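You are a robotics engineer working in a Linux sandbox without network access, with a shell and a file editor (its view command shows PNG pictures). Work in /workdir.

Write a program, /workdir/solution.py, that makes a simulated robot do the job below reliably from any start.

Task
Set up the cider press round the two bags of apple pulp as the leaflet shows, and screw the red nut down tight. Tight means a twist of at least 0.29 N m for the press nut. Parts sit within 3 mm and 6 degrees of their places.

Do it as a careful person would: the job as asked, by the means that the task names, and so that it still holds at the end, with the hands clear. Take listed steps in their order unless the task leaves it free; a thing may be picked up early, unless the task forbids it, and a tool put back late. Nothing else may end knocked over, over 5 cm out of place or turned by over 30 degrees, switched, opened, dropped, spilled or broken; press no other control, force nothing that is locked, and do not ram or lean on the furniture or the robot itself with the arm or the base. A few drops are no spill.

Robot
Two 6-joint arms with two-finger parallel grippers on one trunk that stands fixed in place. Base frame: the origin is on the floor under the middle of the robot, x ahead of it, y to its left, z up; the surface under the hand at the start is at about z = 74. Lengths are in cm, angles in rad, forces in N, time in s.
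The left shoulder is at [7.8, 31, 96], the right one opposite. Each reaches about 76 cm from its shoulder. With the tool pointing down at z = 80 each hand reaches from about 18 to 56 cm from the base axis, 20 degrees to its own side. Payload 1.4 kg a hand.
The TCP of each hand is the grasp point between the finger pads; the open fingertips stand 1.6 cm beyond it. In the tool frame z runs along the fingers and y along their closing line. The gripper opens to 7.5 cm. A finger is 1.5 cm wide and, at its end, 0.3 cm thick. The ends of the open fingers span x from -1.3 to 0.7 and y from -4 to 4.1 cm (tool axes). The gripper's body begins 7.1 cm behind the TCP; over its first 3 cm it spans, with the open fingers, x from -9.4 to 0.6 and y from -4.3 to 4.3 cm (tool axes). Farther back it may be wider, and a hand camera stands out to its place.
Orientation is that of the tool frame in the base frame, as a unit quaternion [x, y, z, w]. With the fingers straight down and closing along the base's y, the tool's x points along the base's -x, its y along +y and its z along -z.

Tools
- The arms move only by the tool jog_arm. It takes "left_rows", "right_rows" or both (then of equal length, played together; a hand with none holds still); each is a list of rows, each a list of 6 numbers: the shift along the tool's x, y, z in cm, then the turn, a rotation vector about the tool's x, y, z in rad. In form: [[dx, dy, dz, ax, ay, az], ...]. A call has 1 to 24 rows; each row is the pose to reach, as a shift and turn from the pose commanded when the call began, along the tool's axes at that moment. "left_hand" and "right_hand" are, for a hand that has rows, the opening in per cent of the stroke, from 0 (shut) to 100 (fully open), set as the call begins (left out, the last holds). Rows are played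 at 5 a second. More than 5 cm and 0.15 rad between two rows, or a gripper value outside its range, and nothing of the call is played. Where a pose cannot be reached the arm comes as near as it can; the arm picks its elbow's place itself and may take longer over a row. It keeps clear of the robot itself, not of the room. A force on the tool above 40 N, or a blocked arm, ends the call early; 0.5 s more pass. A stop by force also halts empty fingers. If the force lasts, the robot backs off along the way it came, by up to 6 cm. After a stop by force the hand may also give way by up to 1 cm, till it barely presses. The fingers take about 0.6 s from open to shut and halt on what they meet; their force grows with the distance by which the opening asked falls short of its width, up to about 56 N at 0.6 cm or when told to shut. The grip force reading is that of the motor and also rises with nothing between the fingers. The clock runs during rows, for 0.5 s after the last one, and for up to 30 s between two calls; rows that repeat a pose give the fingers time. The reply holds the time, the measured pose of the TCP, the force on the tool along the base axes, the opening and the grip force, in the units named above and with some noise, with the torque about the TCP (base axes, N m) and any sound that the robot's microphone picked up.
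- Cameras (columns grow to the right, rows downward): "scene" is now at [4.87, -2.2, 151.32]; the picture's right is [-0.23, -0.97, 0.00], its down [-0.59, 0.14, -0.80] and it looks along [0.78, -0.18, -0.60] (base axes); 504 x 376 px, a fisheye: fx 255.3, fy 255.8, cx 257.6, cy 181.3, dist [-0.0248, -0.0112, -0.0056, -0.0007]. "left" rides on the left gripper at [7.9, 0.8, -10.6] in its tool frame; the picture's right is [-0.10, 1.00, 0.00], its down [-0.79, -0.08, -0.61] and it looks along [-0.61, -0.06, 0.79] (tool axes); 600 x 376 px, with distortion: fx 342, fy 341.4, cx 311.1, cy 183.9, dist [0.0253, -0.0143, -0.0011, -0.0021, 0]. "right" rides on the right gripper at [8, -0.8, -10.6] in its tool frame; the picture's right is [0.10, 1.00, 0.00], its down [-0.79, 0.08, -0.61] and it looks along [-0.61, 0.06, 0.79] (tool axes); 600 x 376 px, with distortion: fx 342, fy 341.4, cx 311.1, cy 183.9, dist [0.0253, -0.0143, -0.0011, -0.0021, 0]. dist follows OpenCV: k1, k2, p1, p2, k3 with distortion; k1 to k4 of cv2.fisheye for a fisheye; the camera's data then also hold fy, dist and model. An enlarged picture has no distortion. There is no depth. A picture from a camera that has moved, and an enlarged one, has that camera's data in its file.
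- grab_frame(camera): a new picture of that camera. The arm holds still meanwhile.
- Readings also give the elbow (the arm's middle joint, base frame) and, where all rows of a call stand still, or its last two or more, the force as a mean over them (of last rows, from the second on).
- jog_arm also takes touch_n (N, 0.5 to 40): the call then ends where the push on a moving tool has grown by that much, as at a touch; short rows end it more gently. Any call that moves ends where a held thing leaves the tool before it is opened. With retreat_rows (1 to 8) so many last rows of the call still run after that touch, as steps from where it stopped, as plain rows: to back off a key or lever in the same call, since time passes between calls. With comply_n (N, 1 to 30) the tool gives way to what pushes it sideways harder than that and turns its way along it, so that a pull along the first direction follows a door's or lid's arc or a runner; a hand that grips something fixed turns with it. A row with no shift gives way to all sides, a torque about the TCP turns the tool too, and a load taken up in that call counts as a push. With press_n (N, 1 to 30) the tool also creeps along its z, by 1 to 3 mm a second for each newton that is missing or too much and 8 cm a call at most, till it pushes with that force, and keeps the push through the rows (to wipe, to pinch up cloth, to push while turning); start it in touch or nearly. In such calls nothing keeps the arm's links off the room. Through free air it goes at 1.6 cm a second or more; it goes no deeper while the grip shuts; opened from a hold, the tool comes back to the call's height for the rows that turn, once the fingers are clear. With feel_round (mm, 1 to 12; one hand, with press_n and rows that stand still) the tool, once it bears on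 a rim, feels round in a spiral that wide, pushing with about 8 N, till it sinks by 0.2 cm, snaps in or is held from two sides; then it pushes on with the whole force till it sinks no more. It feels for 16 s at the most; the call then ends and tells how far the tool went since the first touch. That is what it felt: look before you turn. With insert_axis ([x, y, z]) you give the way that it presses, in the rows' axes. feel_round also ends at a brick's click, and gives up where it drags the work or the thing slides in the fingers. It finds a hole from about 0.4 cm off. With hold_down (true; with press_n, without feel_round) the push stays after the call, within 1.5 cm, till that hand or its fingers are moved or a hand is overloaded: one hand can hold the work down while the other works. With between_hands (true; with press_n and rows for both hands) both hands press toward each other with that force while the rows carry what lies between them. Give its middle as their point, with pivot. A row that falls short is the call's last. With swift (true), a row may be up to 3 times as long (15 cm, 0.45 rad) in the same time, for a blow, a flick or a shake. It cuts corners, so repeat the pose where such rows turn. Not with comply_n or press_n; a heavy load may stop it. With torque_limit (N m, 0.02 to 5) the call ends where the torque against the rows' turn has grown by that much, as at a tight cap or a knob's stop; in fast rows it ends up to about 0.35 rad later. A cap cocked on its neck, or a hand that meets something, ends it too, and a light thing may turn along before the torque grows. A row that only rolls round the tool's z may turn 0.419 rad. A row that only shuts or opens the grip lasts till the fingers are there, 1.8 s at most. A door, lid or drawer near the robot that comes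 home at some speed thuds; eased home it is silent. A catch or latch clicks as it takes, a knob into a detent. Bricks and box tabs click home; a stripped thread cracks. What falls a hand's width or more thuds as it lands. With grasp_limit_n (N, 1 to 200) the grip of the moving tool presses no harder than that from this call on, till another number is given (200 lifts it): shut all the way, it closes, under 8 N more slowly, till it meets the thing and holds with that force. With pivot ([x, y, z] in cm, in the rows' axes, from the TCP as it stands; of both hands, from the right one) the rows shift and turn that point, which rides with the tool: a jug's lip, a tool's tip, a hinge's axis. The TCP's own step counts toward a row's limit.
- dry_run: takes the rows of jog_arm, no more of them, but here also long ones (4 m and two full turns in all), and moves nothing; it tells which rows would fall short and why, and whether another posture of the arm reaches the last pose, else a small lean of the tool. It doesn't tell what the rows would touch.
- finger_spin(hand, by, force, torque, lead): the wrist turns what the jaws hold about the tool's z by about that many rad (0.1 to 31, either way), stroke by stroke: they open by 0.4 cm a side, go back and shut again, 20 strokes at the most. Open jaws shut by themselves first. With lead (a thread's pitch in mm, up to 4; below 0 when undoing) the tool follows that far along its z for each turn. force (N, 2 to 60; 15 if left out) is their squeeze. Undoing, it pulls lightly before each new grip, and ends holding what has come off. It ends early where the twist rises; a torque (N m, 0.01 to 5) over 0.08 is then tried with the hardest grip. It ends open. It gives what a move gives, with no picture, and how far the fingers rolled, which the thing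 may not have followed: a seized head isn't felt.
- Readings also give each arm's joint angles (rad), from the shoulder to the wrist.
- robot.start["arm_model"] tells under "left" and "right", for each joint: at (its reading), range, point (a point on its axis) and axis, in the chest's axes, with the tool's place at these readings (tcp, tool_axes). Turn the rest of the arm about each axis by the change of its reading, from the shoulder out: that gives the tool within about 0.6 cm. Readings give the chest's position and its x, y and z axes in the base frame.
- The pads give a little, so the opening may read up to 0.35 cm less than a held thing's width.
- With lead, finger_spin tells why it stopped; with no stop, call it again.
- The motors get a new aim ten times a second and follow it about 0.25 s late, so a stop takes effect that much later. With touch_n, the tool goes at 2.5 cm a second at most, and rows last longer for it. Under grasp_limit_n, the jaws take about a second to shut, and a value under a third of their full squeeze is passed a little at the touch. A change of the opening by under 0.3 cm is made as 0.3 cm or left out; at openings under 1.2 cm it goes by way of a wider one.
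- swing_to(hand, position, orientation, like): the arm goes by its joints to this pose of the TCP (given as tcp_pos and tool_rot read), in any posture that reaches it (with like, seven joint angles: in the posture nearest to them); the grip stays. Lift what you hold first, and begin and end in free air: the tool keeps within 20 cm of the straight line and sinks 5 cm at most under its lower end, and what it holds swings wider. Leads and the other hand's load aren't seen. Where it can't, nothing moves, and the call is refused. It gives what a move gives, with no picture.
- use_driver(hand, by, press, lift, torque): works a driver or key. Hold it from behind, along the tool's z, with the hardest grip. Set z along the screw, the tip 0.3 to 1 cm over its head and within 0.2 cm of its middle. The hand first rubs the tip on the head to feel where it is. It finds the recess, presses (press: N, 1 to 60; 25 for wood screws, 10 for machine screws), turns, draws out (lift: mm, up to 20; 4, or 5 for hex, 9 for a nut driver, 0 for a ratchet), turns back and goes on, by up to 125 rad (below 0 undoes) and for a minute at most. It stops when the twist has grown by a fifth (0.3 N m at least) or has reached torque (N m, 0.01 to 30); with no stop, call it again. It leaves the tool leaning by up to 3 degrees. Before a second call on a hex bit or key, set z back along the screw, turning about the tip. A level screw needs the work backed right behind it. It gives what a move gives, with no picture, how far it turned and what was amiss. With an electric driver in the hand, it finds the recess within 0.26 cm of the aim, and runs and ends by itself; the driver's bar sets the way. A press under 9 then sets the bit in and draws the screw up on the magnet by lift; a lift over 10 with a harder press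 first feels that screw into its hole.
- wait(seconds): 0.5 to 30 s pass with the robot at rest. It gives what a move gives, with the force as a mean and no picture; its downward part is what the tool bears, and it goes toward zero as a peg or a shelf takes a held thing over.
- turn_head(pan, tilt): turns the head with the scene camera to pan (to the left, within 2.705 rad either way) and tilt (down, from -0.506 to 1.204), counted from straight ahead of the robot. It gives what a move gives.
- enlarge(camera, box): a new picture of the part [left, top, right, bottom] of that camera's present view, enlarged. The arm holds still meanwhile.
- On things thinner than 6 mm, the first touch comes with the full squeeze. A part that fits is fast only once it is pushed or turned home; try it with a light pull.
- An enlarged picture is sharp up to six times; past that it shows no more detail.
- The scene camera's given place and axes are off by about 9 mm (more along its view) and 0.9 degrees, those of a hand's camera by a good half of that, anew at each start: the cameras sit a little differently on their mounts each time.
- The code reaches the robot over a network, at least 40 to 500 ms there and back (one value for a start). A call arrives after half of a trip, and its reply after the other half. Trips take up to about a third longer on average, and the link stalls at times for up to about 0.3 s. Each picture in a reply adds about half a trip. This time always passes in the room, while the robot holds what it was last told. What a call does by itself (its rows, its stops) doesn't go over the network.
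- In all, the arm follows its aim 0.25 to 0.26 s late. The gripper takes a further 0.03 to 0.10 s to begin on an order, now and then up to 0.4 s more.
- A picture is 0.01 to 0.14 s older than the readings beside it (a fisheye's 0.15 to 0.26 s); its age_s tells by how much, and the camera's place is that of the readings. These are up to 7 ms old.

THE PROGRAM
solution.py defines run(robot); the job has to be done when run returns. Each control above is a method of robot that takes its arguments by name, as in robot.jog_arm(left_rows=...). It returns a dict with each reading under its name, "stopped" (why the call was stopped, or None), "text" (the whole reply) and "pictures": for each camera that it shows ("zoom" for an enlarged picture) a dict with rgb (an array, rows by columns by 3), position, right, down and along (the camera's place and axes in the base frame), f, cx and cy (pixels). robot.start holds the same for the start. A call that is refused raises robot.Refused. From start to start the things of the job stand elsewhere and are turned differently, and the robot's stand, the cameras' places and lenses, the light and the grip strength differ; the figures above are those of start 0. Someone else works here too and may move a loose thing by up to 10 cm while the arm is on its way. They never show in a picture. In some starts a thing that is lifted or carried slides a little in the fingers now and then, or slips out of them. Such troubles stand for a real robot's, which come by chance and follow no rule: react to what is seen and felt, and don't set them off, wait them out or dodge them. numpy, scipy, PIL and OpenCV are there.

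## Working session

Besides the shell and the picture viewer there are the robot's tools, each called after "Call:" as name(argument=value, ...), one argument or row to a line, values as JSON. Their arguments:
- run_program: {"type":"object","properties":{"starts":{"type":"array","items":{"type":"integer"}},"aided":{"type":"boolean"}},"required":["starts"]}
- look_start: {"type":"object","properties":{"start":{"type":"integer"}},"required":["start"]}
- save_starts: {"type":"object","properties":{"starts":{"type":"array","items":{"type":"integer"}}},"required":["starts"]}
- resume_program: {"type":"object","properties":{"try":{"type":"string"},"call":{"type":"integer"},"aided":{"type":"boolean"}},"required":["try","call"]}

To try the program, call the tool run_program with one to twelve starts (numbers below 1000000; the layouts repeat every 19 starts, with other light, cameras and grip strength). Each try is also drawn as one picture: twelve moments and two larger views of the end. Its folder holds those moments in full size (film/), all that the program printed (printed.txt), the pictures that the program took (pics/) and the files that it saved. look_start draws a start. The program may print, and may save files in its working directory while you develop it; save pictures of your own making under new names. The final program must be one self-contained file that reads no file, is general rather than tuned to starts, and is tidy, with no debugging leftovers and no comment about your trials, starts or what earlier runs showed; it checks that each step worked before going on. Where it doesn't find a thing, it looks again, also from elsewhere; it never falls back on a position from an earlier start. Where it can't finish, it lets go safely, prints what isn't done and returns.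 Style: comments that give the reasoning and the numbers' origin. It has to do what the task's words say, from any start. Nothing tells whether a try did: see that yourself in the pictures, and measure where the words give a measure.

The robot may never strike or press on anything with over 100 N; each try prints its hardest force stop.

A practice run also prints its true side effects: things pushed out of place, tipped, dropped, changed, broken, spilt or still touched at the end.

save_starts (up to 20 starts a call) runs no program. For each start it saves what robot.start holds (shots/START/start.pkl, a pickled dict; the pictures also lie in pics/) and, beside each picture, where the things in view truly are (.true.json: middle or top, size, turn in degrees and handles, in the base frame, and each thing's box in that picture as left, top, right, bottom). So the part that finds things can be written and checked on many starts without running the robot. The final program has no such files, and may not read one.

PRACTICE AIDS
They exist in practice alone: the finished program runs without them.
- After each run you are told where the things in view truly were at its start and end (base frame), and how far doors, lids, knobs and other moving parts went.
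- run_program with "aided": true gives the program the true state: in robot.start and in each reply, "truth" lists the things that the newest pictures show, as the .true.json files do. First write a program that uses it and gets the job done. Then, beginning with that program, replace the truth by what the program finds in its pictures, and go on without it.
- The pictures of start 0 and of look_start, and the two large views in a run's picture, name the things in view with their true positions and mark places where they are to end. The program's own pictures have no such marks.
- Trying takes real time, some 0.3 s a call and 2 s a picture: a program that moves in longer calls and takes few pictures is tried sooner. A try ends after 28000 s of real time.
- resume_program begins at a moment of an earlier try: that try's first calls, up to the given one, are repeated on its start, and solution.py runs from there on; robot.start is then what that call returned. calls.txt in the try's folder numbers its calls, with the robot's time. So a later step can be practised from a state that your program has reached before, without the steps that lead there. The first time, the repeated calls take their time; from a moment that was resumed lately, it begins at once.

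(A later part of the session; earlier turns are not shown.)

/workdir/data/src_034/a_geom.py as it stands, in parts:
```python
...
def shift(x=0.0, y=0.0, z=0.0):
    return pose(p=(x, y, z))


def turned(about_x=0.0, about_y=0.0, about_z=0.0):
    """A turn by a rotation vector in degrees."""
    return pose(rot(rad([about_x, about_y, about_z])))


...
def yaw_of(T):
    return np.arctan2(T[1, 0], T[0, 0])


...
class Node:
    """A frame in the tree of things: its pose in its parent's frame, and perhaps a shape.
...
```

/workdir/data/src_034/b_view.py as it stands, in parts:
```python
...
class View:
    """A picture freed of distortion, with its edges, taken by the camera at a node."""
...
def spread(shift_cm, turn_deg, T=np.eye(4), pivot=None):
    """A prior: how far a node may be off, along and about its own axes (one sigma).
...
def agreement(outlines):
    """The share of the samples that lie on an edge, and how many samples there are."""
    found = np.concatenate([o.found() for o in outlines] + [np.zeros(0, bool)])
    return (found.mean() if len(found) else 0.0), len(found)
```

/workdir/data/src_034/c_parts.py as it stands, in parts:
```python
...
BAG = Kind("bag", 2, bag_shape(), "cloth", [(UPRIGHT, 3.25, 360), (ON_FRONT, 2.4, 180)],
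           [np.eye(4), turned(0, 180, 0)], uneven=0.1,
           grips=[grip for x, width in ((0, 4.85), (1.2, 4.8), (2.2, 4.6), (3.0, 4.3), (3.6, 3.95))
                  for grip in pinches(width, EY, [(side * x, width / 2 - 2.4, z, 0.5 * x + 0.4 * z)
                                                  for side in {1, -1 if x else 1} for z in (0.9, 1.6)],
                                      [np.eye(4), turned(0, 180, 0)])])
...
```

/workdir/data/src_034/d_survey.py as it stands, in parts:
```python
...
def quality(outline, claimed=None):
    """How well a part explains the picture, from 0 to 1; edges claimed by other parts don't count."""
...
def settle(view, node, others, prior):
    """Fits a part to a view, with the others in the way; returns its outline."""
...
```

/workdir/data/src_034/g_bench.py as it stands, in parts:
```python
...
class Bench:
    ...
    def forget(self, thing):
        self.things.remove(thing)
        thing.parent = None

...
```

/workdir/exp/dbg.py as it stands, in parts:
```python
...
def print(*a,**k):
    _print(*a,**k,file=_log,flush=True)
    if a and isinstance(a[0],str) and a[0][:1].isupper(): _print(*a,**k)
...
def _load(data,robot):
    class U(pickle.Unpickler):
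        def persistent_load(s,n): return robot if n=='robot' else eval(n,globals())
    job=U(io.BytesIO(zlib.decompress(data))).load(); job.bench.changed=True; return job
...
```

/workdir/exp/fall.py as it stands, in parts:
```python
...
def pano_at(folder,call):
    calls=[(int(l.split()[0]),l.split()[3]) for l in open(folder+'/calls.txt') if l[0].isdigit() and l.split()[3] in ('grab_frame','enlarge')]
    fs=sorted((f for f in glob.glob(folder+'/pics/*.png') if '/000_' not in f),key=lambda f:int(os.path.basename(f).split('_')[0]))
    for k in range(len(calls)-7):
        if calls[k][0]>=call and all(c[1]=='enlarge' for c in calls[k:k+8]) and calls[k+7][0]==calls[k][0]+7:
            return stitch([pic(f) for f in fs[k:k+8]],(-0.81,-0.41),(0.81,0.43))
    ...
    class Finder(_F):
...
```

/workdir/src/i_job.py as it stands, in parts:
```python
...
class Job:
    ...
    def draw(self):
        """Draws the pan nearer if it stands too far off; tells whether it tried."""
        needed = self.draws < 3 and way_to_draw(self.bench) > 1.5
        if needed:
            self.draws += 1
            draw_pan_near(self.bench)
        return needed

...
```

```bash
cd /workdir && cat src/e_arm.py; cat exp/fall.py; cat dev.py | head -60
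```

```text
# --------------------------------------------------------------------------
# The arms. Link lengths and joint ranges are those of robot.start["arm_model"];
# the gripper's form is fitted to pictures of it.
# --------------------------------------------------------------------------

LINKS = np.array([26.4, 25.22, 7.4, 6.3])   # upper arm, forearm, wrist, and the motor square to that
ELBOW_BEND = 0.2403                         # the elbow's reading with the arm straight
WRIST_POINT = np.array([-4.4, 0, -16.62])   # where the last two axes meet, in the tool's frame
DOWN = np.diag([-1.0, 1.0, -1.0])
# The elbow stays bent: in a straighter arm the force reckoned from the motors runs wild.
RANGES = np.array([[-2.58, 3.02], [-1.536, 2.059], [0.46, 3.054], [-1.536, 1.536], [0.035, 3.107], [-2.059, 2.059]])
STROKE = 7.5

# A finger's sections from the tip back: z, the far and the near x, the inner face's y at both, the outer y
FINGER = np.array([[1.59, -0.44, 0.61, 0.0, 0.0, 0.267], [0.4, -1.54, 0.61, 0.0, 0.0, 0.479],
                   [-1.1, -2.91, 0.61, 0.084, 0.03, 0.745], [-2.6, -4.25, 0.61, 0.174, 0.047, 1.35],
                   [-4.1, -6.45, 0.61, 0.44, 0.13, 2.01], [-5.3, -9.3, 0.78, 0.2, 0.22, 2.29]])


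def finger_shape(side):
    s = Shape(0.15)
    z, far, near, inner_far, inner_near, outer = FINGER.T
    rings = np.transpose([[far, side * inner_far, z], [near, side * inner_near, z],
                          [near, side * outer, z], [far, side * outer, z]], (2, 0, 1))
    for a, b in zip(rings, rings[1:]):
        s.hull([a, b])
        back, flank = unit(np.cross(EY, b[0] - a[0])), unit(np.cross(EX, b[2] - a[2]))
        s.line(a[0], b[0], -side * EY, back * np.sign(back[2]))
        s.line(a[1], b[1], -side * EY, EX, crease=False)
        s.line(a[2], b[2], flank * np.sign(side * flank[1]), EX, crease=False)
    s.line(*rings[0, :2], -side * EY, EZ)
    s.line(*rings[0, 1:3], EX, EZ)
    return s.hull(list(itertools.product((-9.4, 0.7), (0.2 * side, 2.4 * side), (-5.3, -7.1)))).finish(13)


def finger_balls():
    """Balls (x, y, z, radius) that fill a finger."""
    balls = []
    for z in np.r_[1.45:-2.7:-0.55, -3.2:-6.5:-1.0]:
        _, far, near, inner, _, outer = (np.interp(-z, -FINGER[:, 0], column) for column in FINGER.T)
        r = (outer - inner) / 2
        xs = np.linspace(far + 0.6 * r, near - 0.8 * r, int((near - far) / max(0.55, 1.3 * r)) + 2)
        balls += [(x, inner + r, z, r + 0.05 * (1.45 - z)) for x in xs]     # more margin away from the tip
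    return np.array(balls)


FINGER_SHAPES = {side: finger_shape(side) for side in (1, -1)}
PALM_SHAPE = Shape().box((-9.4, -4.3, -8.7), (0.7, 4.3, -6.2), edges=None).finish(14)
FINGER_BALLS = finger_balls()
CAMERA_MIDDLE = np.array([8.9, 0.9, -12.0])     # on the left hand; the right one is its mirror image
# Palm, motor and camera stalk, each with about 0.5 cm of margin, and the camera
BODY_BALLS = np.array([(x, y, -7.5, 1.9) for x in np.linspace(-8.4, -0.4, 6) for y in np.linspace(-3.2, 3.2, 5)]
                      + [(-4.4, 0, z, 3.5) for z in (-10.5, -13)] + [(-8.4, y, -9.7, 1.9) for y in (-2.5, 0, 2.5)]
                      + [(x, 0.06 * (x + 4.4), -12.2, 1.35) for x in np.arange(-0.5, 7, 1.0)] + [(*CAMERA_MIDDLE, 2.2)])


def wrist_shape(side):
    """What else of a hand may hide things from the scene camera: the motor, the camera's stalk and the camera."""
    s = Shape().cylinder(3.1, -19.5, -8.4, frame=shift(WRIST_POINT[0]), rims=())
    s.box((0, -0.7, -13), (12.5, 0.7, -11.5), frame=shift(WRIST_POINT[0]) @ turned(about_z=3.3 * side), edges=None)
    return s.box((-1.25,) * 3, (1.25,) * 3, frame=shift(*CAMERA_MIDDLE * [1, side, 1]) @ turned(0, -37.5, 0),
                 edges=None).finish(24)


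def gripper_balls(side, widths):
    """For each opening, the balls that fill a hand."""
    fingers = FINGER_BALLS + np.multiply.outer(widths, [[0, 0.5, 0, 0]])
    body = np.broadcast_to(BODY_BALLS * [1, side, 1, 1], (len(widths),) + BODY_BALLS.shape)
    return np.concatenate([fingers, fingers * [1, -1, 1, 1], body], 1)


def shoulder(side):
    return np.array([6.0, 30.0 * side, 96.0])


def arm_points(side, q):
    """The elbow, the forearm's end, the wrist point, and the middle of the motor that sticks out from there."""
    slopes = np.cumsum(q[..., 1:4] + [0, -ELBOW_BEND, ELBOW_BEND], axis=-1)[..., [0, 1, 2, 2], None] - np.c_[[0, 0, 0, np.pi / 2]]
    points = 2 * EX + np.cumsum(LINKS[:, None] * (np.sin(slopes) * EX + np.cos(slopes) * EZ), axis=-2)
    return apply(pose(rot(-side * q[..., :1] * EZ), shoulder(side)), points)


def forward(side, q):
    """The tool's pose for joint angles (the six real ones of the seven that are read)."""
    R = rot(-side * q[..., :1] * EZ) @ rot((q[..., 1:4].sum(-1, keepdims=True) - np.pi) * EY) \
        @ rot(side * (q[..., 4:5] - np.pi / 2) * EX) @ DOWN @ rot(-side * q[..., 5:] * EZ)
    return pose(R, arm_points(side, q)[..., 2, :] - R @ WRIST_POINT)


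def inverse(side, T):
    """Joint angles for a tool pose; out of reach, the elbow comes out straight, and so out of range."""
    wrist = T[..., :3, 3] + T[..., :3, :3] @ WRIST_POINT - shoulder(side)
    azimuth = np.arctan2(wrist[..., 1], wrist[..., 0])
    R = rot(-azimuth[..., None] * EZ) @ T[..., :3, :3]
    slope = np.arctan2(R[..., 0, 2], R[..., 2, 2]) % (2 * np.pi)
    ahead = np.sin(slope)[..., None] * R[..., 2, :] - np.cos(slope)[..., None] * R[..., 0, :]
    r = np.hypot(wrist[..., 0], wrist[..., 1]) - 2 - LINKS[2] * np.sin(slope)
    z = wrist[..., 2] - LINKS[2] * np.cos(slope)
    upper, fore = LINKS[:2]
    bend = np.arccos(((r * r + z * z - upper ** 2 - fore ** 2) / (2 * upper * fore)).clip(-1, 1))
    lift = np.arctan2(r, z) - np.arctan2(fore * np.sin(bend), upper + fore * np.cos(bend))
    return np.stack([-side * azimuth, lift, bend + ELBOW_BEND, slope - lift - bend - ELBOW_BEND,
                     np.pi / 2 + side * np.arcsin(R[..., 1, 2].clip(-1, 1)),
                     -side * np.arctan2(ahead[..., 1], -ahead[..., 0])], -1)


def slack(side, q, width):
    """How far (rad) the nearest joint is from the end of its range, or the hand from the robot's keep-clear zone.

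    The zone and the balls that stay out of it are fitted to the answers of dry_run, to about 0.4 cm.
    15 cm count as 1 rad.
    """
    # x, y, z, radius, and the share of the opening by which the ball moves along y
    half = np.array([(0, -0.1, 0.7, 3.4, 0.5), (-0.1, 0.9, -5.5, 4.2, 0.5), (-6.2, -0.3, -5.9, 5.5, 0.5),
                     (-9.7, 3.9, -9.3, 3.2, 0)])
    balls = np.vstack([half, half * [1, -1, 1, 1, -1], (9.1, 0.9 * side, -12.2, 3.9, 0)])
    x, y, z = np.moveaxis(apply(forward(side, q), balls[:, :3] + np.multiply.outer(width, np.outer(balls[:, 4], EY))), -1, 0)
    plate = np.linalg.norm(np.maximum([x - 14, np.abs(y) - 42, np.abs(z - 82.4) - 2.7], 0), axis=0)
    column = np.linalg.norm([x - 6, np.abs(y) - 30, np.maximum(z - 97.3, 0)], axis=0) - 3.7
    free = (np.minimum(plate, column) - balls[:, 3]).min(-1)
    return np.minimum(np.minimum(q - RANGES[:, 0], RANGES[:, 1] - q).min(-1), (free - 0.25) / 15)


def tool_pose(p, yaw=0.0, pitch=0.0, roll=0.0):
    """The fingers down, then rolled sideways, pitched forward and turned left (degrees)."""
    return shift(*p) @ turned(0, 0, yaw) @ turned(0, -pitch, 0) @ turned(roll, 0, 0) @ pose(DOWN)


class Trouble(Exception):
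    """A step didn't go as it should."""


class Errors:
    """How the true tool differs from the one that is read; a Kalman filter learns it from pictures.

    The state: an offset for each joint, its sag for each cm of lever, the arm's pose
    in the scene camera's world, and a small rest that holds only near where it was seen.
    """

    SIGMAS = np.r_[0.02, 0.025, 0.03, 0.05, 0.05, 0.05, 0, 4e-4, 6e-4, 2e-3, 2e-3, 2e-3,
                   0.9, 0.9, 0.6, 0.006, 0.006, 0.016, 0.12, 0.12, 0.12, 0.004, 0.004, 0.004]
    MIDDLE = shift(40, 0, TABLE)

    def __init__(self, side):
        self.side, self.state, self.covariance = side, np.zeros(24), np.diag(self.SIGMAS ** 2)

    def offsets(self, q, state):
        nudged = q[..., None, :] + 1e-3 * np.r_[np.zeros((1, 6)), np.eye(6)]
        heights = forward(self.side, nudged)[..., 2, :] @ [-3, 0, -9, 1]    # of the gripper's middle
        return state[..., :6] + state[..., 6:12] * (heights[..., 1:] - heights[..., :1]) / 1e-3

    def base(self, state):
        return self.MIDDLE @ from_row(state[..., 12:18]) @ inv(self.MIDDLE)

    def true_pose(self, q, state=None):
        state = self.state if state is None else state
        return self.base(state) @ forward(self.side, q + self.offsets(q, state)) @ from_row(state[..., 18:])

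    def joints_for(self, T):
        """The readings at which the tool truly is at T."""
        q = inverse(self.side, inv(self.base(self.state)) @ T @ inv(from_row(self.state[18:])))
        return q - self.offsets(q, self.state)

    def fade(self, distance, angle):
        keep = np.r_[np.ones(18), np.full(6, np.exp(-distance / 20 - angle / 0.8))]
        self.state = self.state * keep
        self.covariance = self.covariance * np.outer(keep, keep) + np.diag((1 - keep ** 2) * self.SIGMAS ** 2)

    def prior(self, q):
        """The covariance of the tool's pose, and how that pose follows the state."""
        J = to_row(inv(self.true_pose(q)) @ self.true_pose(q, self.state + 1e-5 * np.eye(24))).T / 1e-5
        return J @ self.covariance @ J.T + np.diag(np.r_[np.full(3, 0.03), np.full(3, 0.0015)] ** 2), J

    def learn(self, q, T, covariance):
        """Takes in a fit of the tool's pose that was made under this filter's prior."""
        before, J = self.prior(q)
        gain = self.covariance @ J.T @ np.linalg.inv(before)
        self.covariance = self.covariance - gain @ (before - covariance) @ gain.T
        expected, start = self.true_pose(q), self.state
        wanted = J @ gain @ to_row(inv(expected) @ T)
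        self.state = start + gain @ to_row(inv(expected) @ T)
        # A large first step isn't quite linear; the rest of it is made up.
        self.state += gain @ (wanted - to_row(inv(expected) @ self.true_pose(q)))


class Arm:
    """One arm: where its hand truly is, and moves to true poses."""

    def __init__(self, robot, name):
        self.robot, self.name, self.side = robot, name, 1 if name == "left" else -1
        self.errors, self.hand, self.held = Errors(self.side), Node(np.eye(4)), None
        self.fingers = [Node(np.eye(4), self.hand, FINGER_SHAPES[side]) for side in (1, -1)]
        self.parts = self.fingers + [Node(np.eye(4), self.hand, PALM_SHAPE)]
        self.read, self.calibrated = None, False
        self.take_in(robot.start)
        self.mount = inv(self.read) @ camera_pose(robot.start["pictures"][name])    # as it is said to be
        self.camera = Node(self.mount, self.hand)
        self.aim = self.read            # the pose last commanded, from which rows count
        self.adrift = True              # whether that pose is only guessed, as at the start and after a stop
        self.trim = np.zeros(6)         # what the command is ahead by, against friction and load
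        self.intent = None              # the pose at which it is about to take or to leave a part
        self.shunned = []               # such poses at which something went wrong
        self.rest = self.errors.joints_for(tool_pose((22, 47 * self.side, 100), yaw=45 * self.side))

    def take_in(self, reply):
        def reading(key):
            return np.array(reply[f"{self.name}_{key}"], float)

        read = pose(Rotation.from_quat(reading("tool_rot")).as_matrix(), reading("tcp_pos"))
        if self.read is not None:
            self.errors.fade(*gap(self.read, read))
        self.read, self.q, self.reply = read, inverse(self.side, read), reply
        self.width, self.force, self.moment = float(reading("gripper_width")), reading("force"), reading("moment")
        self.hand.T = self.errors.true_pose(self.q)
        for finger, side in zip(self.fingers, (1, -1)):
            finger.T = shift(y=side * self.width / 2)

    def bulk(self):
        """The wrist and the links as bodies, roughly."""
        joints = np.vstack([shoulder(self.side), apply(self.errors.base(self.errors.state), arm_points(self.side, self.q))])
        bodies = [Node(self.hand.T, shape=wrist_shape(self.side))]
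        for a, b in zip(joints, joints[1:]):
            z, length = unit(b - a), np.linalg.norm(b - a)
            x = unit(np.cross(z, [0.1, 1, 0]))
            bodies.append(Node(pose(np.c_[x, np.cross(z, x), z], a),
                               shape=Shape().cylinder(3.0, -3, length + 3, rims=()).finish(length + 6)))
        return bodies

    def leeway(self, T, width):
        return slack(self.side, self.errors.joints_for(T), width)

    def command(self, q):
        T = forward(self.side, q)
        return pose(rot(self.trim[3:]) @ T[..., :3, :3], T[..., :3, 3] + self.trim[:3])

    def jog(self, poses, opening=None, **options):
        """Plays commanded poses as rows. A stop is Trouble, unless the options ask for stops."""
        if opening is not None:
            options[f"{self.name}_hand"] = float(np.clip(100 * opening / STROKE, 0, 100))
        rows = to_row(inv(self.aim) @ np.array(poses))
        self.take_in(self.robot.jog_arm(**{f"{self.name}_rows": rows.tolist()}, **options))
        stopped = self.reply["stopped"]
        short = "out of reach" in self.reply["text"]
        self.aim, self.adrift = (self.read, True) if stopped or short else (poses[-1], self.adrift)
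        if short and len(poses) > 1:    # a single row only works the fingers
            raise Trouble(f"the {self.name} arm fell short")
        if stopped and not {"touch_n", "torque_limit", "press_n"} & set(options):
            raise Trouble(f"the {self.name} arm was stopped: {stopped}")

    def follow(self, path, speed=3.0, opening=None, **options):
        """Goes through joint angles at up to `speed` cm a row, easing in and out so that the arm doesn't swing."""
        corners = np.vstack([inverse(self.side, self.untrimmed_aim()), path])
        along = np.linspace(0, len(corners) - 1, 24 * len(corners))
        dense = np.column_stack([np.interp(along, np.arange(len(corners)), joint) for joint in corners.T])
        T = forward(self.side, dense)
        distance, angle = gap(T[:-1], T[1:])
        effort = np.r_[0, np.cumsum(np.maximum(distance / speed, angle / min(0.11, 0.06 * speed)) + 1e-9)]
        marks = np.linspace(0, effort[-1], int(effort[-1] / 17) + 2)
        for first, last in zip(marks, marks[1:]):
            count = int(last - first + min(5, 1.5 + 1.5 * np.sqrt((last - first) * speed)))
            pace = np.minimum(np.minimum(np.arange(count) + 0.5, count - np.arange(count) - 0.5), 4)
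            at = first + (last - first) * np.cumsum(pace) / pace.sum()
            rows = self.command(np.column_stack([np.interp(at, effort, joint) for joint in dense.T]))
            self.jog(rows, opening, **options)
            opening = None
            if self.reply["stopped"]:
                break

    def swing_home(self):
        """Of all moves, only this one names its pose outright; so it makes the commanded pose known again."""
        home = forward(self.side, self.rest)
        self.take_in(self.robot.swing_to(hand=self.name, position=home[:3, 3].tolist(),
                                         orientation=Rotation.from_matrix(home[:3, :3]).as_quat().tolist(),
                                         like=self.reply[f"{self.name}_joint angles"]))
        self.aim, self.adrift, self.trim = home, False, np.zeros(6)

    def untrimmed_aim(self):
        return pose(rot(-self.trim[3:]) @ self.aim[:3, :3], self.aim[:3, 3] - self.trim[:3])

    def move(self, T, speed=0.8):
        """A straight move to a true pose."""
        distance, angle = gap(self.hand.T, T)
        count = int(distance / 1.5 + angle / 0.1) + 1
        path = self.errors.joints_for(between(self.hand.T, T, (np.arange(count) + 1) / count))
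        if slack(self.side, path, self.width).min() < -0.03:
            raise Trouble(f"the {self.name} arm can't reach there")
        self.follow(path, speed)

    def miss(self, T, point):
        """What the hand lacks to T: the shift of a point of it and the turn, along the world's axes."""
        return np.r_[(T - self.hand.T)[:3] @ np.r_[point, 1], rot_vector(T[:3, :3] @ self.hand.T[:3, :3].T)]

    def settle(self, T, within=0.1, point=PAD, tries=5):
        """Trims the command until a point of the hand is where it would be at T; heights count half."""
        for _ in range(tries):
            miss = self.miss(T, point)
            askew = np.linalg.norm(miss[3:]) > 0.017
            if np.linalg.norm(miss[:3] * [1, 1, 0.5]) < within and not askew:
                break
            self.trim += self.miss(T, np.zeros(3)) if askew else np.r_[miss[:3], 0, 0, 0]
            self.trim = self.trim.clip(-np.repeat([2.0, 0.08], 3), np.repeat([2.0, 0.08], 3))
            self.follow([self.errors.joints_for(T)], 0.4)

    def grip(self, opening):
        self.jog([self.aim], opening)
exec(open('exp/st.py').read())
import re
np.set_printoptions(precision=2,suppress=True,linewidth=190)
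def pano_at(folder,call):
    calls=[(int(l.split()[0]),l.split()[3]) for l in open(folder+'/calls.txt') if l[0].isdigit() and l.split()[3] in ('grab_frame','enlarge')]
    fs=sorted((f for f in glob.glob(folder+'/pics/*.png') if '/000_' not in f),key=lambda f:int(os.path.basename(f).split('_')[0]))
    for k in range(len(calls)-7):
        if calls[k][0]>=call and all(c[1]=='enlarge' for c in calls[k:k+8]) and calls[k+7][0]==calls[k][0]+7:
            return stitch([pic(f) for f in fs[k:k+8]],(-0.81,-0.41),(0.81,0.43))
if __name__=='__main__':
  for path in sys.argv[1:]:
    job=_load(open(path,'rb').read(),None); b=job.bench; folder=os.path.dirname(path); call=int(path[-8:-4])
    P=pano_at(folder,call); b.eye=b.eye or Node(camera_pose(P)); b.view=View(P,b.eye); b.panorama=lambda:b.view
    for a in b.arms:
        if a.held and a.width<a.held.kind.widths.min()-0.6: b.phantoms.append(a.held.world); b.forget(a.held); a.held=None
    old=list(b.things); t=time.process_time()
    _F=Finder
    class Finder(_F):
        def accept(s,least,pl=lambda n:True):
            T=sorted(filter(pl,s.trials),key=lambda n:-n.quality)[:3]
            if len(old): print('  trials',s.fallen,[(n.kind.name,*n.T[:3,3].round(1).tolist(),round(np.degrees(tilt_of(n.T))),round(float(n.quality),2)) for n in T])
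            return _F.accept(s,least,pl)
    b.survey(); Finder=_F
    print(path,len(b.things),'%.0fs'%(time.process_time()-t),[(n.kind.name,n.T[:3,3],round(np.degrees(tilt_of(n.T))),round(n.quality,2)) for n in b.things if n not in old and (old or n.quality<.6 or n.T[2,2]<.99)],flush=True)
    B=[b.pan]+b.things; cv2.imwrite('/tmp/f%s_%d.jpg'%(folder.split('start')[1],call),draw(b.view,[Outline(b.view,x,B) for x in B],1)[...,::-1])
import pickle, time, glob, sys, json
from PIL import Image
PIXEL_MIDDLE=0.0
def load(f):
    L=pickle.load(open(f,'rb'))
    for e in L:
        if 'pic' in e and e['pic']['rgb'].ndim<3: e['pic']['rgb']=cv2.imdecode(e['pic']['rgb'],1)
    return L
def draw(view,outlines,s=2,crop=None):
    im=cv2.resize(view.rgb,None,fx=s,fy=s,interpolation=cv2.INTER_CUBIC)
    for o in outlines:
        if o.view is not view or not len(o.index): continue
        for uv,n,f in zip(o.uv,o.normals,o.found()):
            p=(uv+0.5)*s-0.5; t=np.array([n[1],-n[0]])*1.2
            cv2.line(im,tuple(np.int32((p-t)*16)),tuple(np.int32((p+t)*16)),(0,255,0) if f else (0,0,255),1,cv2.LINE_AA,4)
    return im
def tile(ims,cols,out='pics/m.png'):
    w=max(i.shape[1] for i in ims);h=max(i.shape[0] for i in ims); rows=(len(ims)+cols-1)//cols
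    W=np.zeros((h*rows,w*cols,3),np.uint8)
    for k,i in enumerate(ims): W[(k//cols)*h:(k//cols)*h+i.shape[0],(k%cols)*w:(k%cols)*w+i.shape[1]]=i
    Image.fromarray(W).save(out)
def truth(n):
    seen={}
    for c in ('scene','left','right'):
        for t in json.load(open(f'shots/{n%19}/pics/000_{c}.true.json'))['things']: seen[(t['name'],tuple(t['centre']))]=t
    return list(seen.values())
np.set_printoptions(precision=3,suppress=True,linewidth=170)
RUNS={n:f'runs/009_start{n}/log.pkl' for n in (19,22,23,26,27,28,29,31,33,34,36)}; RUNS.update({n:f'runs/014_start{n}/log.pkl' for n in (32,35,37)})
def pano(n):
    L=load(RUNS[n]); return stitch([e['pic'] for e in L[1:9]],(-0.81,-0.41),(0.81,0.43)),L
def true_nodes(n):
    K={'press pan':(PAN,shift(0,-0.2,-9.8)),'oak stave':(STAVE,shift()),'pulp bag':(BAG,shift()),'half board':(BOARD,shift(z=-0.95)),'press block':(BLOCK,shift()),'basket hoop':(HOOP,shift())}
    return [Node(flat(*t['centre'],rad(t['yaw']))@K[t['name']][1],None,K[t['name']][0].shape,K[t['name']][0]) for t in truth(n) if t['tilt']<1]
def meas(r,h): return pose(Rotation.from_quat(r[h+'_tool_rot']).as_matrix(),r[h+'_tcp_pos'])
def pic(path):
    p=json.load(open(path[:-4]+'.json')); p['rgb']=np.array(Image.open(path).convert('RGB')); return p
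def run_pano(folder,k=0):
    fs=sorted(glob.glob(folder+'/pics/*_zoom.png'),key=lambda f:int(f.split('/')[-1].split('_')[0]))[8*k:8*k+8]
    return stitch([pic(f) for f in fs],(-0.81,-0.41),(0.81,0.43))
```

```bash
cd /workdir && export OMP_NUM_THREADS=1 OPENBLAS_NUM_THREADS=1 && cat > exp/t108.py <<'E'
exec(open('exp/fall.py').read().split("if __name__")[0])
path='runs/034_start108/state0056.bin'
job=_load(open(path,'rb').read(),None); b=job.bench; folder=os.path.dirname(path)
P=pano_at(folder,56); b.view=v=View(P,b.eye)
a=b.arms[0]; b.forget(a.held); a.held=None
known=[b.pan]+b.things
t=time.process_time(); F=Finder(v,known,[],b.area+[[-3,-12],[8,12]],True); print(time.process_time()-t)
for n in sorted(F.trials,key=lambda n:-n.quality)[:25]: print(n.T[:3,3],'up in part',n.T[2,:3],'yaw %.0f'%np.degrees(yaw_of(n.T)),round(n.quality,2))
print('true')
for yaw in (-10,170):
  for s in (61,-61):
    n=Node(shift(52.1,2.1,77.4)@turned(0,0,yaw)@turned(s,0,0),kind=BAG); o=settle(v,n,known,spread(0.4,4)); print(yaw,s,n.T[:3,3],n.T[2,:3],quality(o,F.claimed),agreement([o]))
    cv2.imwrite('/tmp/t%d_%d.jpg'%(yaw,s),draw(v,[o],1)[280:520,780:1020,::-1])
import pickle; pickle.dump([(n.T,n.quality) for n in F.trials],open('/tmp/trials108.pkl','wb'))
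cv2.imwrite('pics/m.jpg',cv2.resize(np.hstack([cv2.imread('/tmp/t%d_%d.jpg'%(y,s)) for y in (-10,170) for s in (61,-61)]),None,fx=2,fy=2))
E
python3 exp/t108.py; cat src/b_view.py | sed -n 1,140p
```

```text
210.261873197
[50.02  1.93 79.98] up in part [ 0.99  0.15 -0.  ] yaw -30 0.85
[49.94  1.88 79.98] up in part [ 0.99  0.15 -0.01] yaw -30 0.81
[51.84  1.76 77.72] up in part [-0.13 -0.86  0.49] yaw -7 0.68
[53.98  1.12 79.46] up in part [0.42 0.84 0.34] yaw 169 0.67
[52.68  1.48 78.98] up in part [ 0.26  0.87 -0.42] yaw 174 0.35
[ 80.09 -32.68  78.57] up in part [ 0.33 -0.12  0.94] yaw -143 0.3
[39.76 26.03 77.83] up in part [-0.33 -0.82  0.46] yaw 172 0.3
[ 80.46 -21.66  77.99] up in part [0.05 0.2  0.98] yaw -114 0.29
[44.42 25.02 77.72] up in part [ 0.02 -0.01  1.  ] yaw -0 0.27
[ 80.03 -22.4   78.27] up in part [ 0.28 -0.17  0.95] yaw -130 0.26
[35.51 24.61 80.33] up in part [0.76 0.37 0.53] yaw -121 0.25
[ 80.56 -42.78  79.14] up in part [ 0.6  -0.31  0.74] yaw -147 0.25
[34.52 22.26 85.04] up in part [-0.08  0.99  0.11] yaw 87 0.24
[ 82.   -20.07  77.02] up in part [ 0.01  1.   -0.08] yaw 175 0.24
[ 82.45 -17.84  76.54] up in part [-0.01  1.    0.  ] yaw 3 0.24
[ 80.85 -30.65  77.88] up in part [ 0.09 -0.06  0.99] yaw -67 0.24
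[ 83.01 -34.17  76.92] up in part [0.02 1.   0.01] yaw 174 0.23
[ 80.26 -20.59  78.1 ] up in part [-0.24 -0.34  0.91] yaw 76 0.23
[ 78.44 -28.79  78.97] up in part [ 0.37 -0.01  0.93] yaw 165 0.23
[ 78.24 -19.59  80.19] up in part [-0.52  0.43  0.73] yaw 47 0.23
[40.06 33.98 79.09] up in part [ 0.7  -0.26  0.67] yaw -24 0.22
[ 79.88 -22.38  77.89] up in part [ 0.08 -0.02  1.  ] yaw -132 0.22
[ 82.17 -23.9   77.07] up in part [ 0.02  0.99 -0.14] yaw 169 0.22
[ 80.58 -44.02  78.48] up in part [-0.35 -0.24  0.91] yaw -26 0.21
[ 80.86 -17.31  78.84] up in part [-0.8  -0.48  0.35] yaw -156 0.21
true
-10 61 [52.45  1.88 77.69] [-0.03  0.87  0.48] 0.21650435101463877 (np.float64(0.5), 94)
-10 -61 [52.11  1.87 77.44] [-0.08 -0.84  0.54] 0.7012290160700264 (np.float64(0.8064516129032258), 93)
170 61 [52.7   1.76 77.89] [0.04 0.85 0.53] 0.18657389920569023 (np.float64(0.4827586206896552), 87)
170 -61 [52.09  1.98 77.42] [ 0.   -0.88  0.47] 0.24979536949373213 (np.float64(0.5060240963855421), 83)


# --------------------------------------------------------------------------
# Pictures, and fitting shapes to the edges in them
# --------------------------------------------------------------------------

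DIRECTIONS = 12     # edge directions told apart in the coarse search, 15 degrees each


def camera_pose(picture):
    axes = np.array([picture["right"], picture["down"], picture["along"]]).T
    return pose(Rotation.from_matrix(axes).as_matrix(), picture["position"])


def sample(image, uv):
    """Bilinear values of an image at pixel places of any shape."""
    places = uv.reshape(-1, 2).astype(np.float32)
    padded = np.resize(places, (len(places) // 1000 + 1, 1000, 2))   # remap limits each side's length
    values = cv2.remap(image, padded, None, cv2.INTER_LINEAR, borderMode=cv2.BORDER_REPLICATE)
    return values.reshape((-1,) + image.shape[2:])[:len(places)].reshape(uv.shape[:-1] + image.shape[2:])


class View:
    """A picture freed of distortion, with its edges, taken by the camera at a node."""

    def __init__(self, picture, camera):
        self.camera = camera
        self.f = np.array([picture["f"], picture.get("fy", picture["f"])])
        self.centre = np.array([picture["cx"], picture["cy"]])
        rgb = picture["rgb"]
        if picture.get("model") == "radial":
            K = np.array([[self.f[0], 0, self.centre[0]], [0, self.f[1], self.centre[1]], [0, 0, 1]])
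            maps = cv2.initUndistortRectifyMap(K, np.array(picture["dist"]), None, K,
                                               rgb.shape[1::-1], cv2.CV_32FC1)
            rgb = cv2.remap(rgb, *maps, cv2.INTER_CUBIC, borderMode=cv2.BORDER_REPLICATE)
        self.rgb, self.size = rgb, np.array(rgb.shape[1::-1])
        self.smooth = cv2.GaussianBlur(rgb.astype(np.float32), (0, 0), 0.9)
        self._find_edges()

    def _find_edges(self):
        # The root of the brightness evens out edges in light and in shadow. Colour
        # differences count double: they tell things apart, where shadows change only brightness.
        r, g, b = np.moveaxis(np.sqrt(self.smooth + 10), 2, 0)
        self.channels = np.dstack([(r + g + b) / 3, (r - b), (r + b) / 2 - g])
        self.dx = cv2.Scharr(self.channels, cv2.CV_32F, 1, 0) / 32
        self.dy = cv2.Scharr(self.channels, cv2.CV_32F, 0, 1) / 32
        xx, yy, xy = dot(self.dx, self.dx), dot(self.dy, self.dy), dot(self.dx, self.dy)
        xx, yy, xy = (cv2.GaussianBlur(m, (0, 0), 0.7) for m in (xx, yy, xy))
        strength = np.sqrt(np.hypot(xx - yy, 2 * xy))
        angle = np.arctan2(2 * xy, xx - yy) / 2
        # Most of a picture is plain, so its lower quartile of gradients measures the grain.
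        self.floor = max(0.05, 3.0 * float(np.percentile(strength, 25)))
        grid = np.dstack(np.meshgrid(*(np.arange(n, dtype=np.float32) for n in self.size)))
        step = np.dstack([np.cos(angle), np.sin(angle)])
        # On a mottled surface, such as the bags' cloth, an edge has to stand out from the mottling.
        mottling = cv2.medianBlur((40 * np.minimum(strength / self.floor, 1.5)).astype(np.uint8), 15) / 40
        ridge = strength > self.floor * np.maximum(1, 2.3 * mottling)
        for side in (-1, 1):
            ridge &= strength >= cv2.remap(strength, grid + side * step, None, cv2.INTER_LINEAR)
        self.ridge, self.angle = ridge, angle

    def distances(self):
        """For each edge direction, every pixel's distance to the nearest such edge, in quarter pixels."""
        maps = []
        for k in range(DIRECTIONS):
            alike = np.cos(2 * (self.angle - k * np.pi / DIRECTIONS)) > np.cos(2 * rad(17))
            distance = cv2.distanceTransform((~(self.ridge & alike)).astype(np.uint8), cv2.DIST_L2, 3)
            maps.append(np.rint(4 * np.minimum(distance, 63)).astype(np.uint8))
        return np.array(maps).ravel()

    def colours(self):
        """Coarse colour masks. They are taken relative to the table's wood, which cancels a colour cast."""
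        r, g, b = np.moveaxis(np.log(self.smooth + 8), 2, 0)
        brown = (r - b > 0.35) & (r - 2 * g + b < 0.25) & (g > 4.2)
        r, g, b = (c - np.median(c[brown] if brown.any() else c) for c in (r, g, b))
        warmth, redness = r - b, r - 2 * g + b
        wood, light = (warmth > -0.33) & (redness < 0.3), (warmth > -0.72) | (g > 0.6)
        masks = dict(red=redness > 0.35, wood=wood, table=(np.abs(warmth) < 0.33) & (np.abs(redness) < 0.22),
                     oak=wood | ((warmth > -0.56) & (g > 0.35)),      # its tops are often overexposed
                     pale=light & (warmth < 0.15) & (g > -0.9), cloth=light & (warmth < -0.15) & (g > -1.2),
                     grey=(warmth < -0.35) & (g < 0.4))
        return {name: mask.ravel() for name, mask in masks.items()}

    def without(self, claimed):
        """The same view, less the edges that are explained already."""
        rest = copy.copy(self)
        rest.ridge = self.ridge & (claimed == 0)
        vars(rest).pop("distances", None)
        return rest

    def pixel(self, uv):
        u, v = ((uv[..., k] + 0.5).astype(np.int32).clip(0, self.size[k] - 1) for k in (0, 1))
        return v * int(self.size[0]) + u

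    def edge_distance(self, uv, normals):
        k = np.rint(np.arctan2(normals[..., 1], normals[..., 0]) * DIRECTIONS / np.pi).astype(int)
        return self.distances.take(k % DIRECTIONS * self.size.prod() + self.pixel(uv)).astype(np.float32) / 4

    def in_picture(self, p):
        """The pixels of points that are given in the camera's frame."""
        depth = np.maximum(p[..., 2], 0.5)
        return np.stack([p[..., k] / depth * float(self.f[k]) + float(self.centre[k]) for k in (0, 1)], -1)

    def project(self, points):
        return self.in_picture(apply(inv(self.camera.world), points))

    def rays(self, uv):
        xy = (uv - self.centre) / self.f
        return np.concatenate([xy, np.ones_like(xy[..., :1])], -1) @ self.camera.world[:3, :3].T

    def on_level(self, uv, z):
        """Where the sight lines through these pixels meet the level z."""
        eye, rays = self.camera.world[:3, 3], self.rays(uv)
        return eye + rays * ((z - eye[2]) / rays[..., 2:])

    def inside(self, uv, margin=3):
        x, y = np.moveaxis((uv + [0, margin] - self.centre) / self.f, -1, 0)
        return ((uv > margin) & (uv < self.size - 1 - margin)).all(-1) & (y < np.polyval(self.camera.sill[::-1], x))

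    def first_hit(self, rays, bodies):
        """For each ray, how far it gets, and which of the bodies stops it (-1: none)."""
        eye = self.camera.world[:3, 3]
        hits = [np.full(len(rays), 1e9)]
        for body in bodies:
            local = inv(body.world)
            hits.append(body.shape.entry(local[:3, :3] @ eye + local[:3, 3], rays @ local[:3, :3].T))
        return np.min(hits, axis=0), np.argmin(hits, axis=0) - 1


class Outline:
    """The edge samples of one body that show in one view."""

    def __init__(self, view, body, blockers, clip=True):
        self.view, self.body, self.blockers = view, body, blockers
        self.index = np.arange(len(body.shape.edges))
        keep = self.update() & (view.inside(self.uv) | (not clip))
        if body.kind and body.kind.sunk:
            keep &= self.points[:, 2] > body.kind.sunk * (abs(body.world[2, 2]) > 0.9)
```

View /workdir/pics/m.jpg

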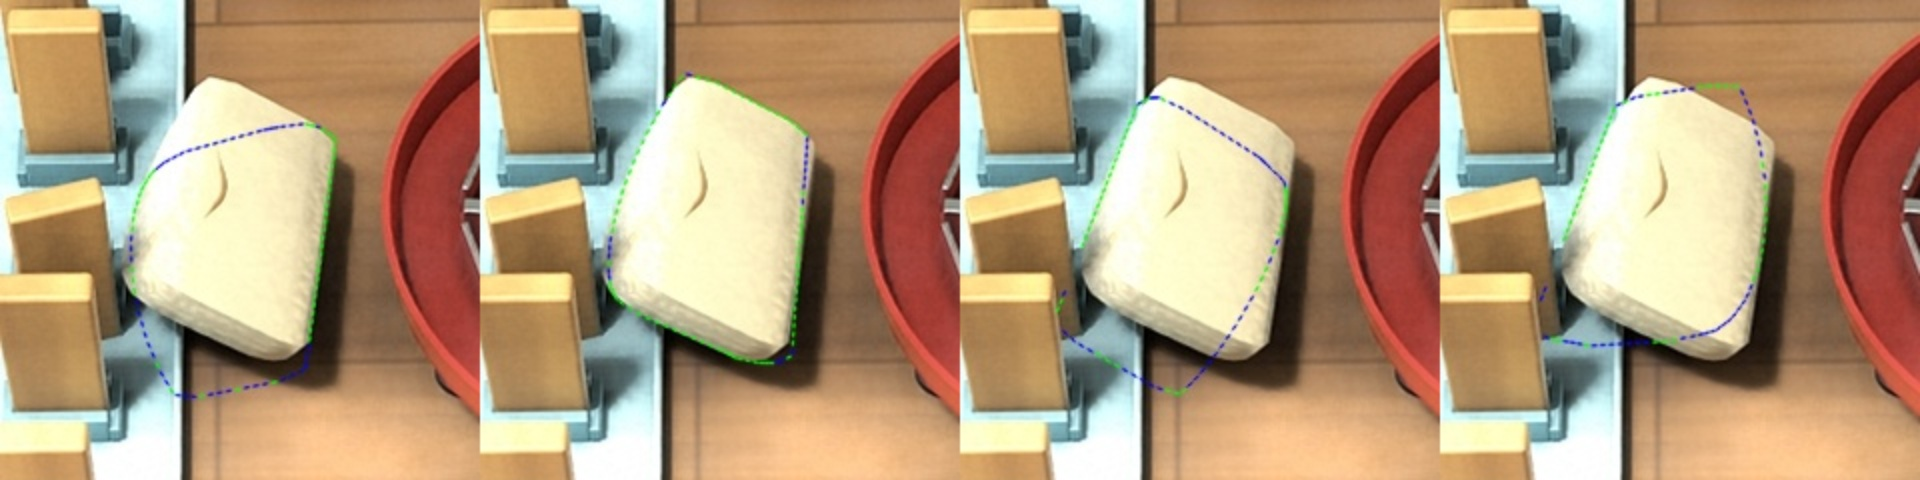

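```bash
cd /workdir && for d in runs/034_* runs/029_*; do echo "$(basename $d) $(grep '^Off:' $d/log.txt)"; done; for d in runs/034_start{102,110,113}; do echo $d; grep "^true" $d/log.txt | grep -v stave; done; grep -E "^  (placed|review)" runs/034_start{96,97,99,100,102,110,113}/log.txt | grep -v -E "stave|washer|nut|drilled" | sed 's/runs.034_start//; s/.log.txt//; s/array//g' | awk -F: '{if($1!=l)printf "\n%s:",$1; l=$1; printf "%s |",$2}' | sed 's/  placed //g; s/ cm / /g; s/ deg//g; s/half //g'
```

```text
034_start100 Off: ba0.13 ba0.05 ho0.14 ha0.11 bl0.11 ha0.11 bl0.08 dr0.10
034_start102 Off: ba0.10 ba0.32 ho0.00 ha0.14 bl0.10
034_start108 Off: ba0.11
034_start110 Off: ba0.20 ba0.27 ho0.10 ha0.11 bl0.12 ha0.07 bl0.12
034_start113 Off: ba0.28 ba0.10 ho0.14 ha0.26 ha0.10 bl0.10 bl0.00 dr0.00
034_start96 Off: ba0.08 ba0.10 ho0.10 ha0.14 bl0.05 ha0.04 bl0.11 dr0.10
034_start97 Off: ba0.11 ba0.20 ho0.00 ha0.18 bl0.11 ha0.14 bl0.10 dr0.14
034_start99 Off: ba0.10 ba0.10 ho0.14 ha0.17 bl0.00 ha0.12 bl0.00 dr0.10 wa0.00
029_start6 Off: ba0.14 ba0.04 ho0.20 ha0.11 bl0.20 ha0.21 bl0.03 dr0.10
029_start76 Off: ba0.02 ba0.15 ho0.00 ha0.16 bl0.18 ha0.13 bl0.11 dr0.10 wa0.10
029_start79 Off: ba0.19 ba0.19 ho0.10 ha0.12 bl0.15 ha0.04 bl0.21 dr0.20
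029_start86 Off: ba0.32 ba0.23 ho0.00 ha0.04 bl0.14 ha0.07 bl0.10 dr0.10 wa0.00
029_start87 Off: ba0.28 ba0.02 ho0.00 ha0.04 bl0.11 ha0.34 bl0.12
029_start89 Off: ba0.31 ba0.10
029_start91 Off: ba0.20 ba0.33 ho0.14 ha0.06
029_start94 Off: ba0.04 ba0.12 ho0.10 ha0.14
runs/034_start102
true (0, 0, 'bag') [ 0.02  0.1  -0.08] 0 1.0
true (0, 1, 'bag') [ 0.11 -0.3  -0.08] 0 -1.0
true (3, 0, 'hoop') [ 0.    0.   -0.05] 0 29.0
true (4, 1, 'half board') [0.13 0.06 0.01] 0 -1.0
true (5, 1, 'block') [ 0.1  -0.    0.03] 0 1.0
runs/034_start110
true (0, 1, 'bag') [-0.2  -0.   -0.08] 0 2.0
true (0, 0, 'bag') [-0.18 -0.2  -0.08] 0 -1.0
true (3, 0, 'hoop') [ 0.1   0.01 -0.05] 0 69.0
true (4, 1, 'half board') [-0.11 -0.04  0.01] 0 0.0
true (5, 1, 'block') [ 0.12 -0.05  0.03] 0 1.0
true (4, 0, 'half board') [-0.01  0.07  0.01] 0 0.0
true (5, 0, 'block') [ 0.12 -0.05  0.03] 0 0.0
runs/034_start113
true (0, 0, 'bag') [-0.28  0.01  0.02] 0 1.0
true (0, 1, 'bag') [ 0.02 -0.1  -0.08] 0 -1.0
true (3, 0, 'hoop') [ 0.1  -0.1  -0.05] 0 10.0
true (4, 0, 'half board') [ 0.22 -0.15  0.01] 0 0.0
true (4, 1, 'half board') [-0.07  0.06  0.01] 0 2.0
true (5, 1, 'block') [0.01 0.1  0.03] 0 0.0
true (5, 0, 'block') [0.   0.   0.03] 0 -1.0
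true (6, 0, 'drilled block') [ 0.  0. -0.] 0 0.0

96:bag 0.23 2.1 |bag 0.17 0.3 |bag 0.06 0.5 |bag 0.16 1.1 |bag 0.21 1.0 |bag 0.06 0.8 |  review bag [([ 0.06, -0.03, -0.09]), ([ 0.02, -0.06, -0.06])] |hoop 0.03 0.2 |  review hoop [([ 0.03, -0.01, -0.  ])] |board 0.19 0.6 |board 0.04 0.7 |board 0.37 0.4 |board 0.07 0.5 |  review board [([ 0.01, -0.14,  0.02]), ([-0.07, -0.05,  0.  ])] |block 0.08 0.9 |block 0.13 0.7 |  review block [([-0.09,  0.  ,  0.01]), ([0.13, 0.01, 0.03])] |
97:bag 0.08 0.3 |bag 0.05 0.2 |bag 0.35 0.9 |bag 0.22 1.7 |bag 0.19 1.4 |bag 0.15 0.9 |  review bag [([ 0.09, -0.04, -0.05]), ([ 0.07,  0.16, -0.05])] |hoop 0.04 0.2 |  review hoop [([0.02, 0.03, 0.01])] |board 0.12 0.5 |board 0.14 0.8 |  review board [([-0.01, -0.12,  0.02]), ([0.05, 0.1 , 0.03])] |block 0.09 0.7 |block 0.07 0.7 |  review block [([0.08, 0.01, 0.06]), ([-0.02, -0.1 ,  0.09])] |
99:bag 0.17 0.8 |bag 0.24 0.5 |bag 0.33 1.2 |bag 0.12 0.3 |bag 0.06 0.5 |bag 0.03 1.0 |  review bag [([-0.07, -0.01, -0.04]), ([ 0.  , -0.03, -0.06])] |hoop 0.19 0.3 |  review hoop [([ 0.14, -0.1 ,  0.01])] |board 0.20 0.7 |board 0.10 0.8 |board 0.11 0.4 |board 0.06 0.8 |  review board [([ 0.05, -0.08,  0.02]), ([-0.06,  0.03,  0.01])] |block 0.24 3.9 |block 0.02 0.8 |block 0.03 0.2 |  review block [([-0.02, -0.  ,  0.02]), ([-0.02,  0.05,  0.07])] |
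100:bag 0.15 1.3 |bag 0.24 1.6 |bag 0.17 1.2 |bag 0.10 0.4 |  review bag [([ 0.17,  0.1 , -0.06]), ([ 0.02,  0.15, -0.03])] |hoop 0.04 0.2 |  review hoop [([-0.  , -0.03,  0.  ])] |board 0.12 0.8 |board 0.02 0.2 |  review board [([-0.02, -0.01,  0.03]), ([-0.11,  0.04,  0.01])] |block 0.09 0.6 |block 0.09 0.4 |  review block [([-0.02, -0.07,  0.02]), ([ 0.02, -0.08,  0.06])] |
102:bag 0.11 0.7 |bag 0.06 1.0 |bag 0.18 1.4 |bag 0.25 0.8 |bag 0.06 1.2 |  review bag [([0.07, 0.09, 0.01]), ([-0.02,  0.04, -0.06])] |hoop 0.05 0.2 |  review hoop [([-0.03, -0.05,  0.03])] |board 0.03 0.6 |board 0.18 0.3 |board 0.09 0.7 |  review board [([-0.02,  0.01,  0.02]), ([ 0.09,  0.01, -0.02])] |block 0.08 0.9 |block 0.28 0.7 |block 0.04 1.0 |  review block [([-0.06, -0.01,  0.02]), ([ 0.02, -0.04,  0.03])] |
110:bag 0.05 0.8 |bag 0.14 0.3 |bag 0.18 0.5 |bag 0.30 1.4 |bag 0.10 1.8 |bag 0.28 1.1 |bag 0.06 1.1 |  review bag [([-0.03, -0.04, -0.03]), ([-0.1 ,  0.01, -0.05])] |hoop 0.06 0.1 |  review hoop [([0.02, 0.06, 0.06])] |board 0.05 0.6 |board 0.04 0.3 |board 0.07 0.8 |  review board [([-0.04,  0.06,  0.02]), ([-0.04, -0.06,  0.04])] |block 0.09 0.5 |block 0.25 0.6 |block 0.49 0.6 |block 0.18 0.5 |  review block [([ 0.08, -0.02,  0.05]), ([ 0.18, -0.06,  0.06])] |
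113:bag 0.12 2.1 |bag 0.34 0.4 |bag 0.27 2.8 |bag 0.27 0.6 |bag 0.19 0.6 |bag 0.11 1.3 |bag 0.29 1.3 |bag 0.09 1.1 |  review bag [([-0.2 , -0.  , -0.02]), ([ 0.09, -0.05, -0.04])] |hoop 0.20 0.3 |  review hoop [([ 0.09, -0.17,  0.01])] |board 0.11 0.6 |board 0.28 0.2 |board 0.05 1.4 |  review board [([-0.01, -0.09, -0.02]), ([0.04, 0.05, 0.01])] |block 0.28 0.5 |block 0.12 1.3 |block 0.27 1.7 |block 0.12 0.8 |  review block [([-0.05, -0.04,  0.03]), ([0.04, 0.1 , 0.02])] |
```

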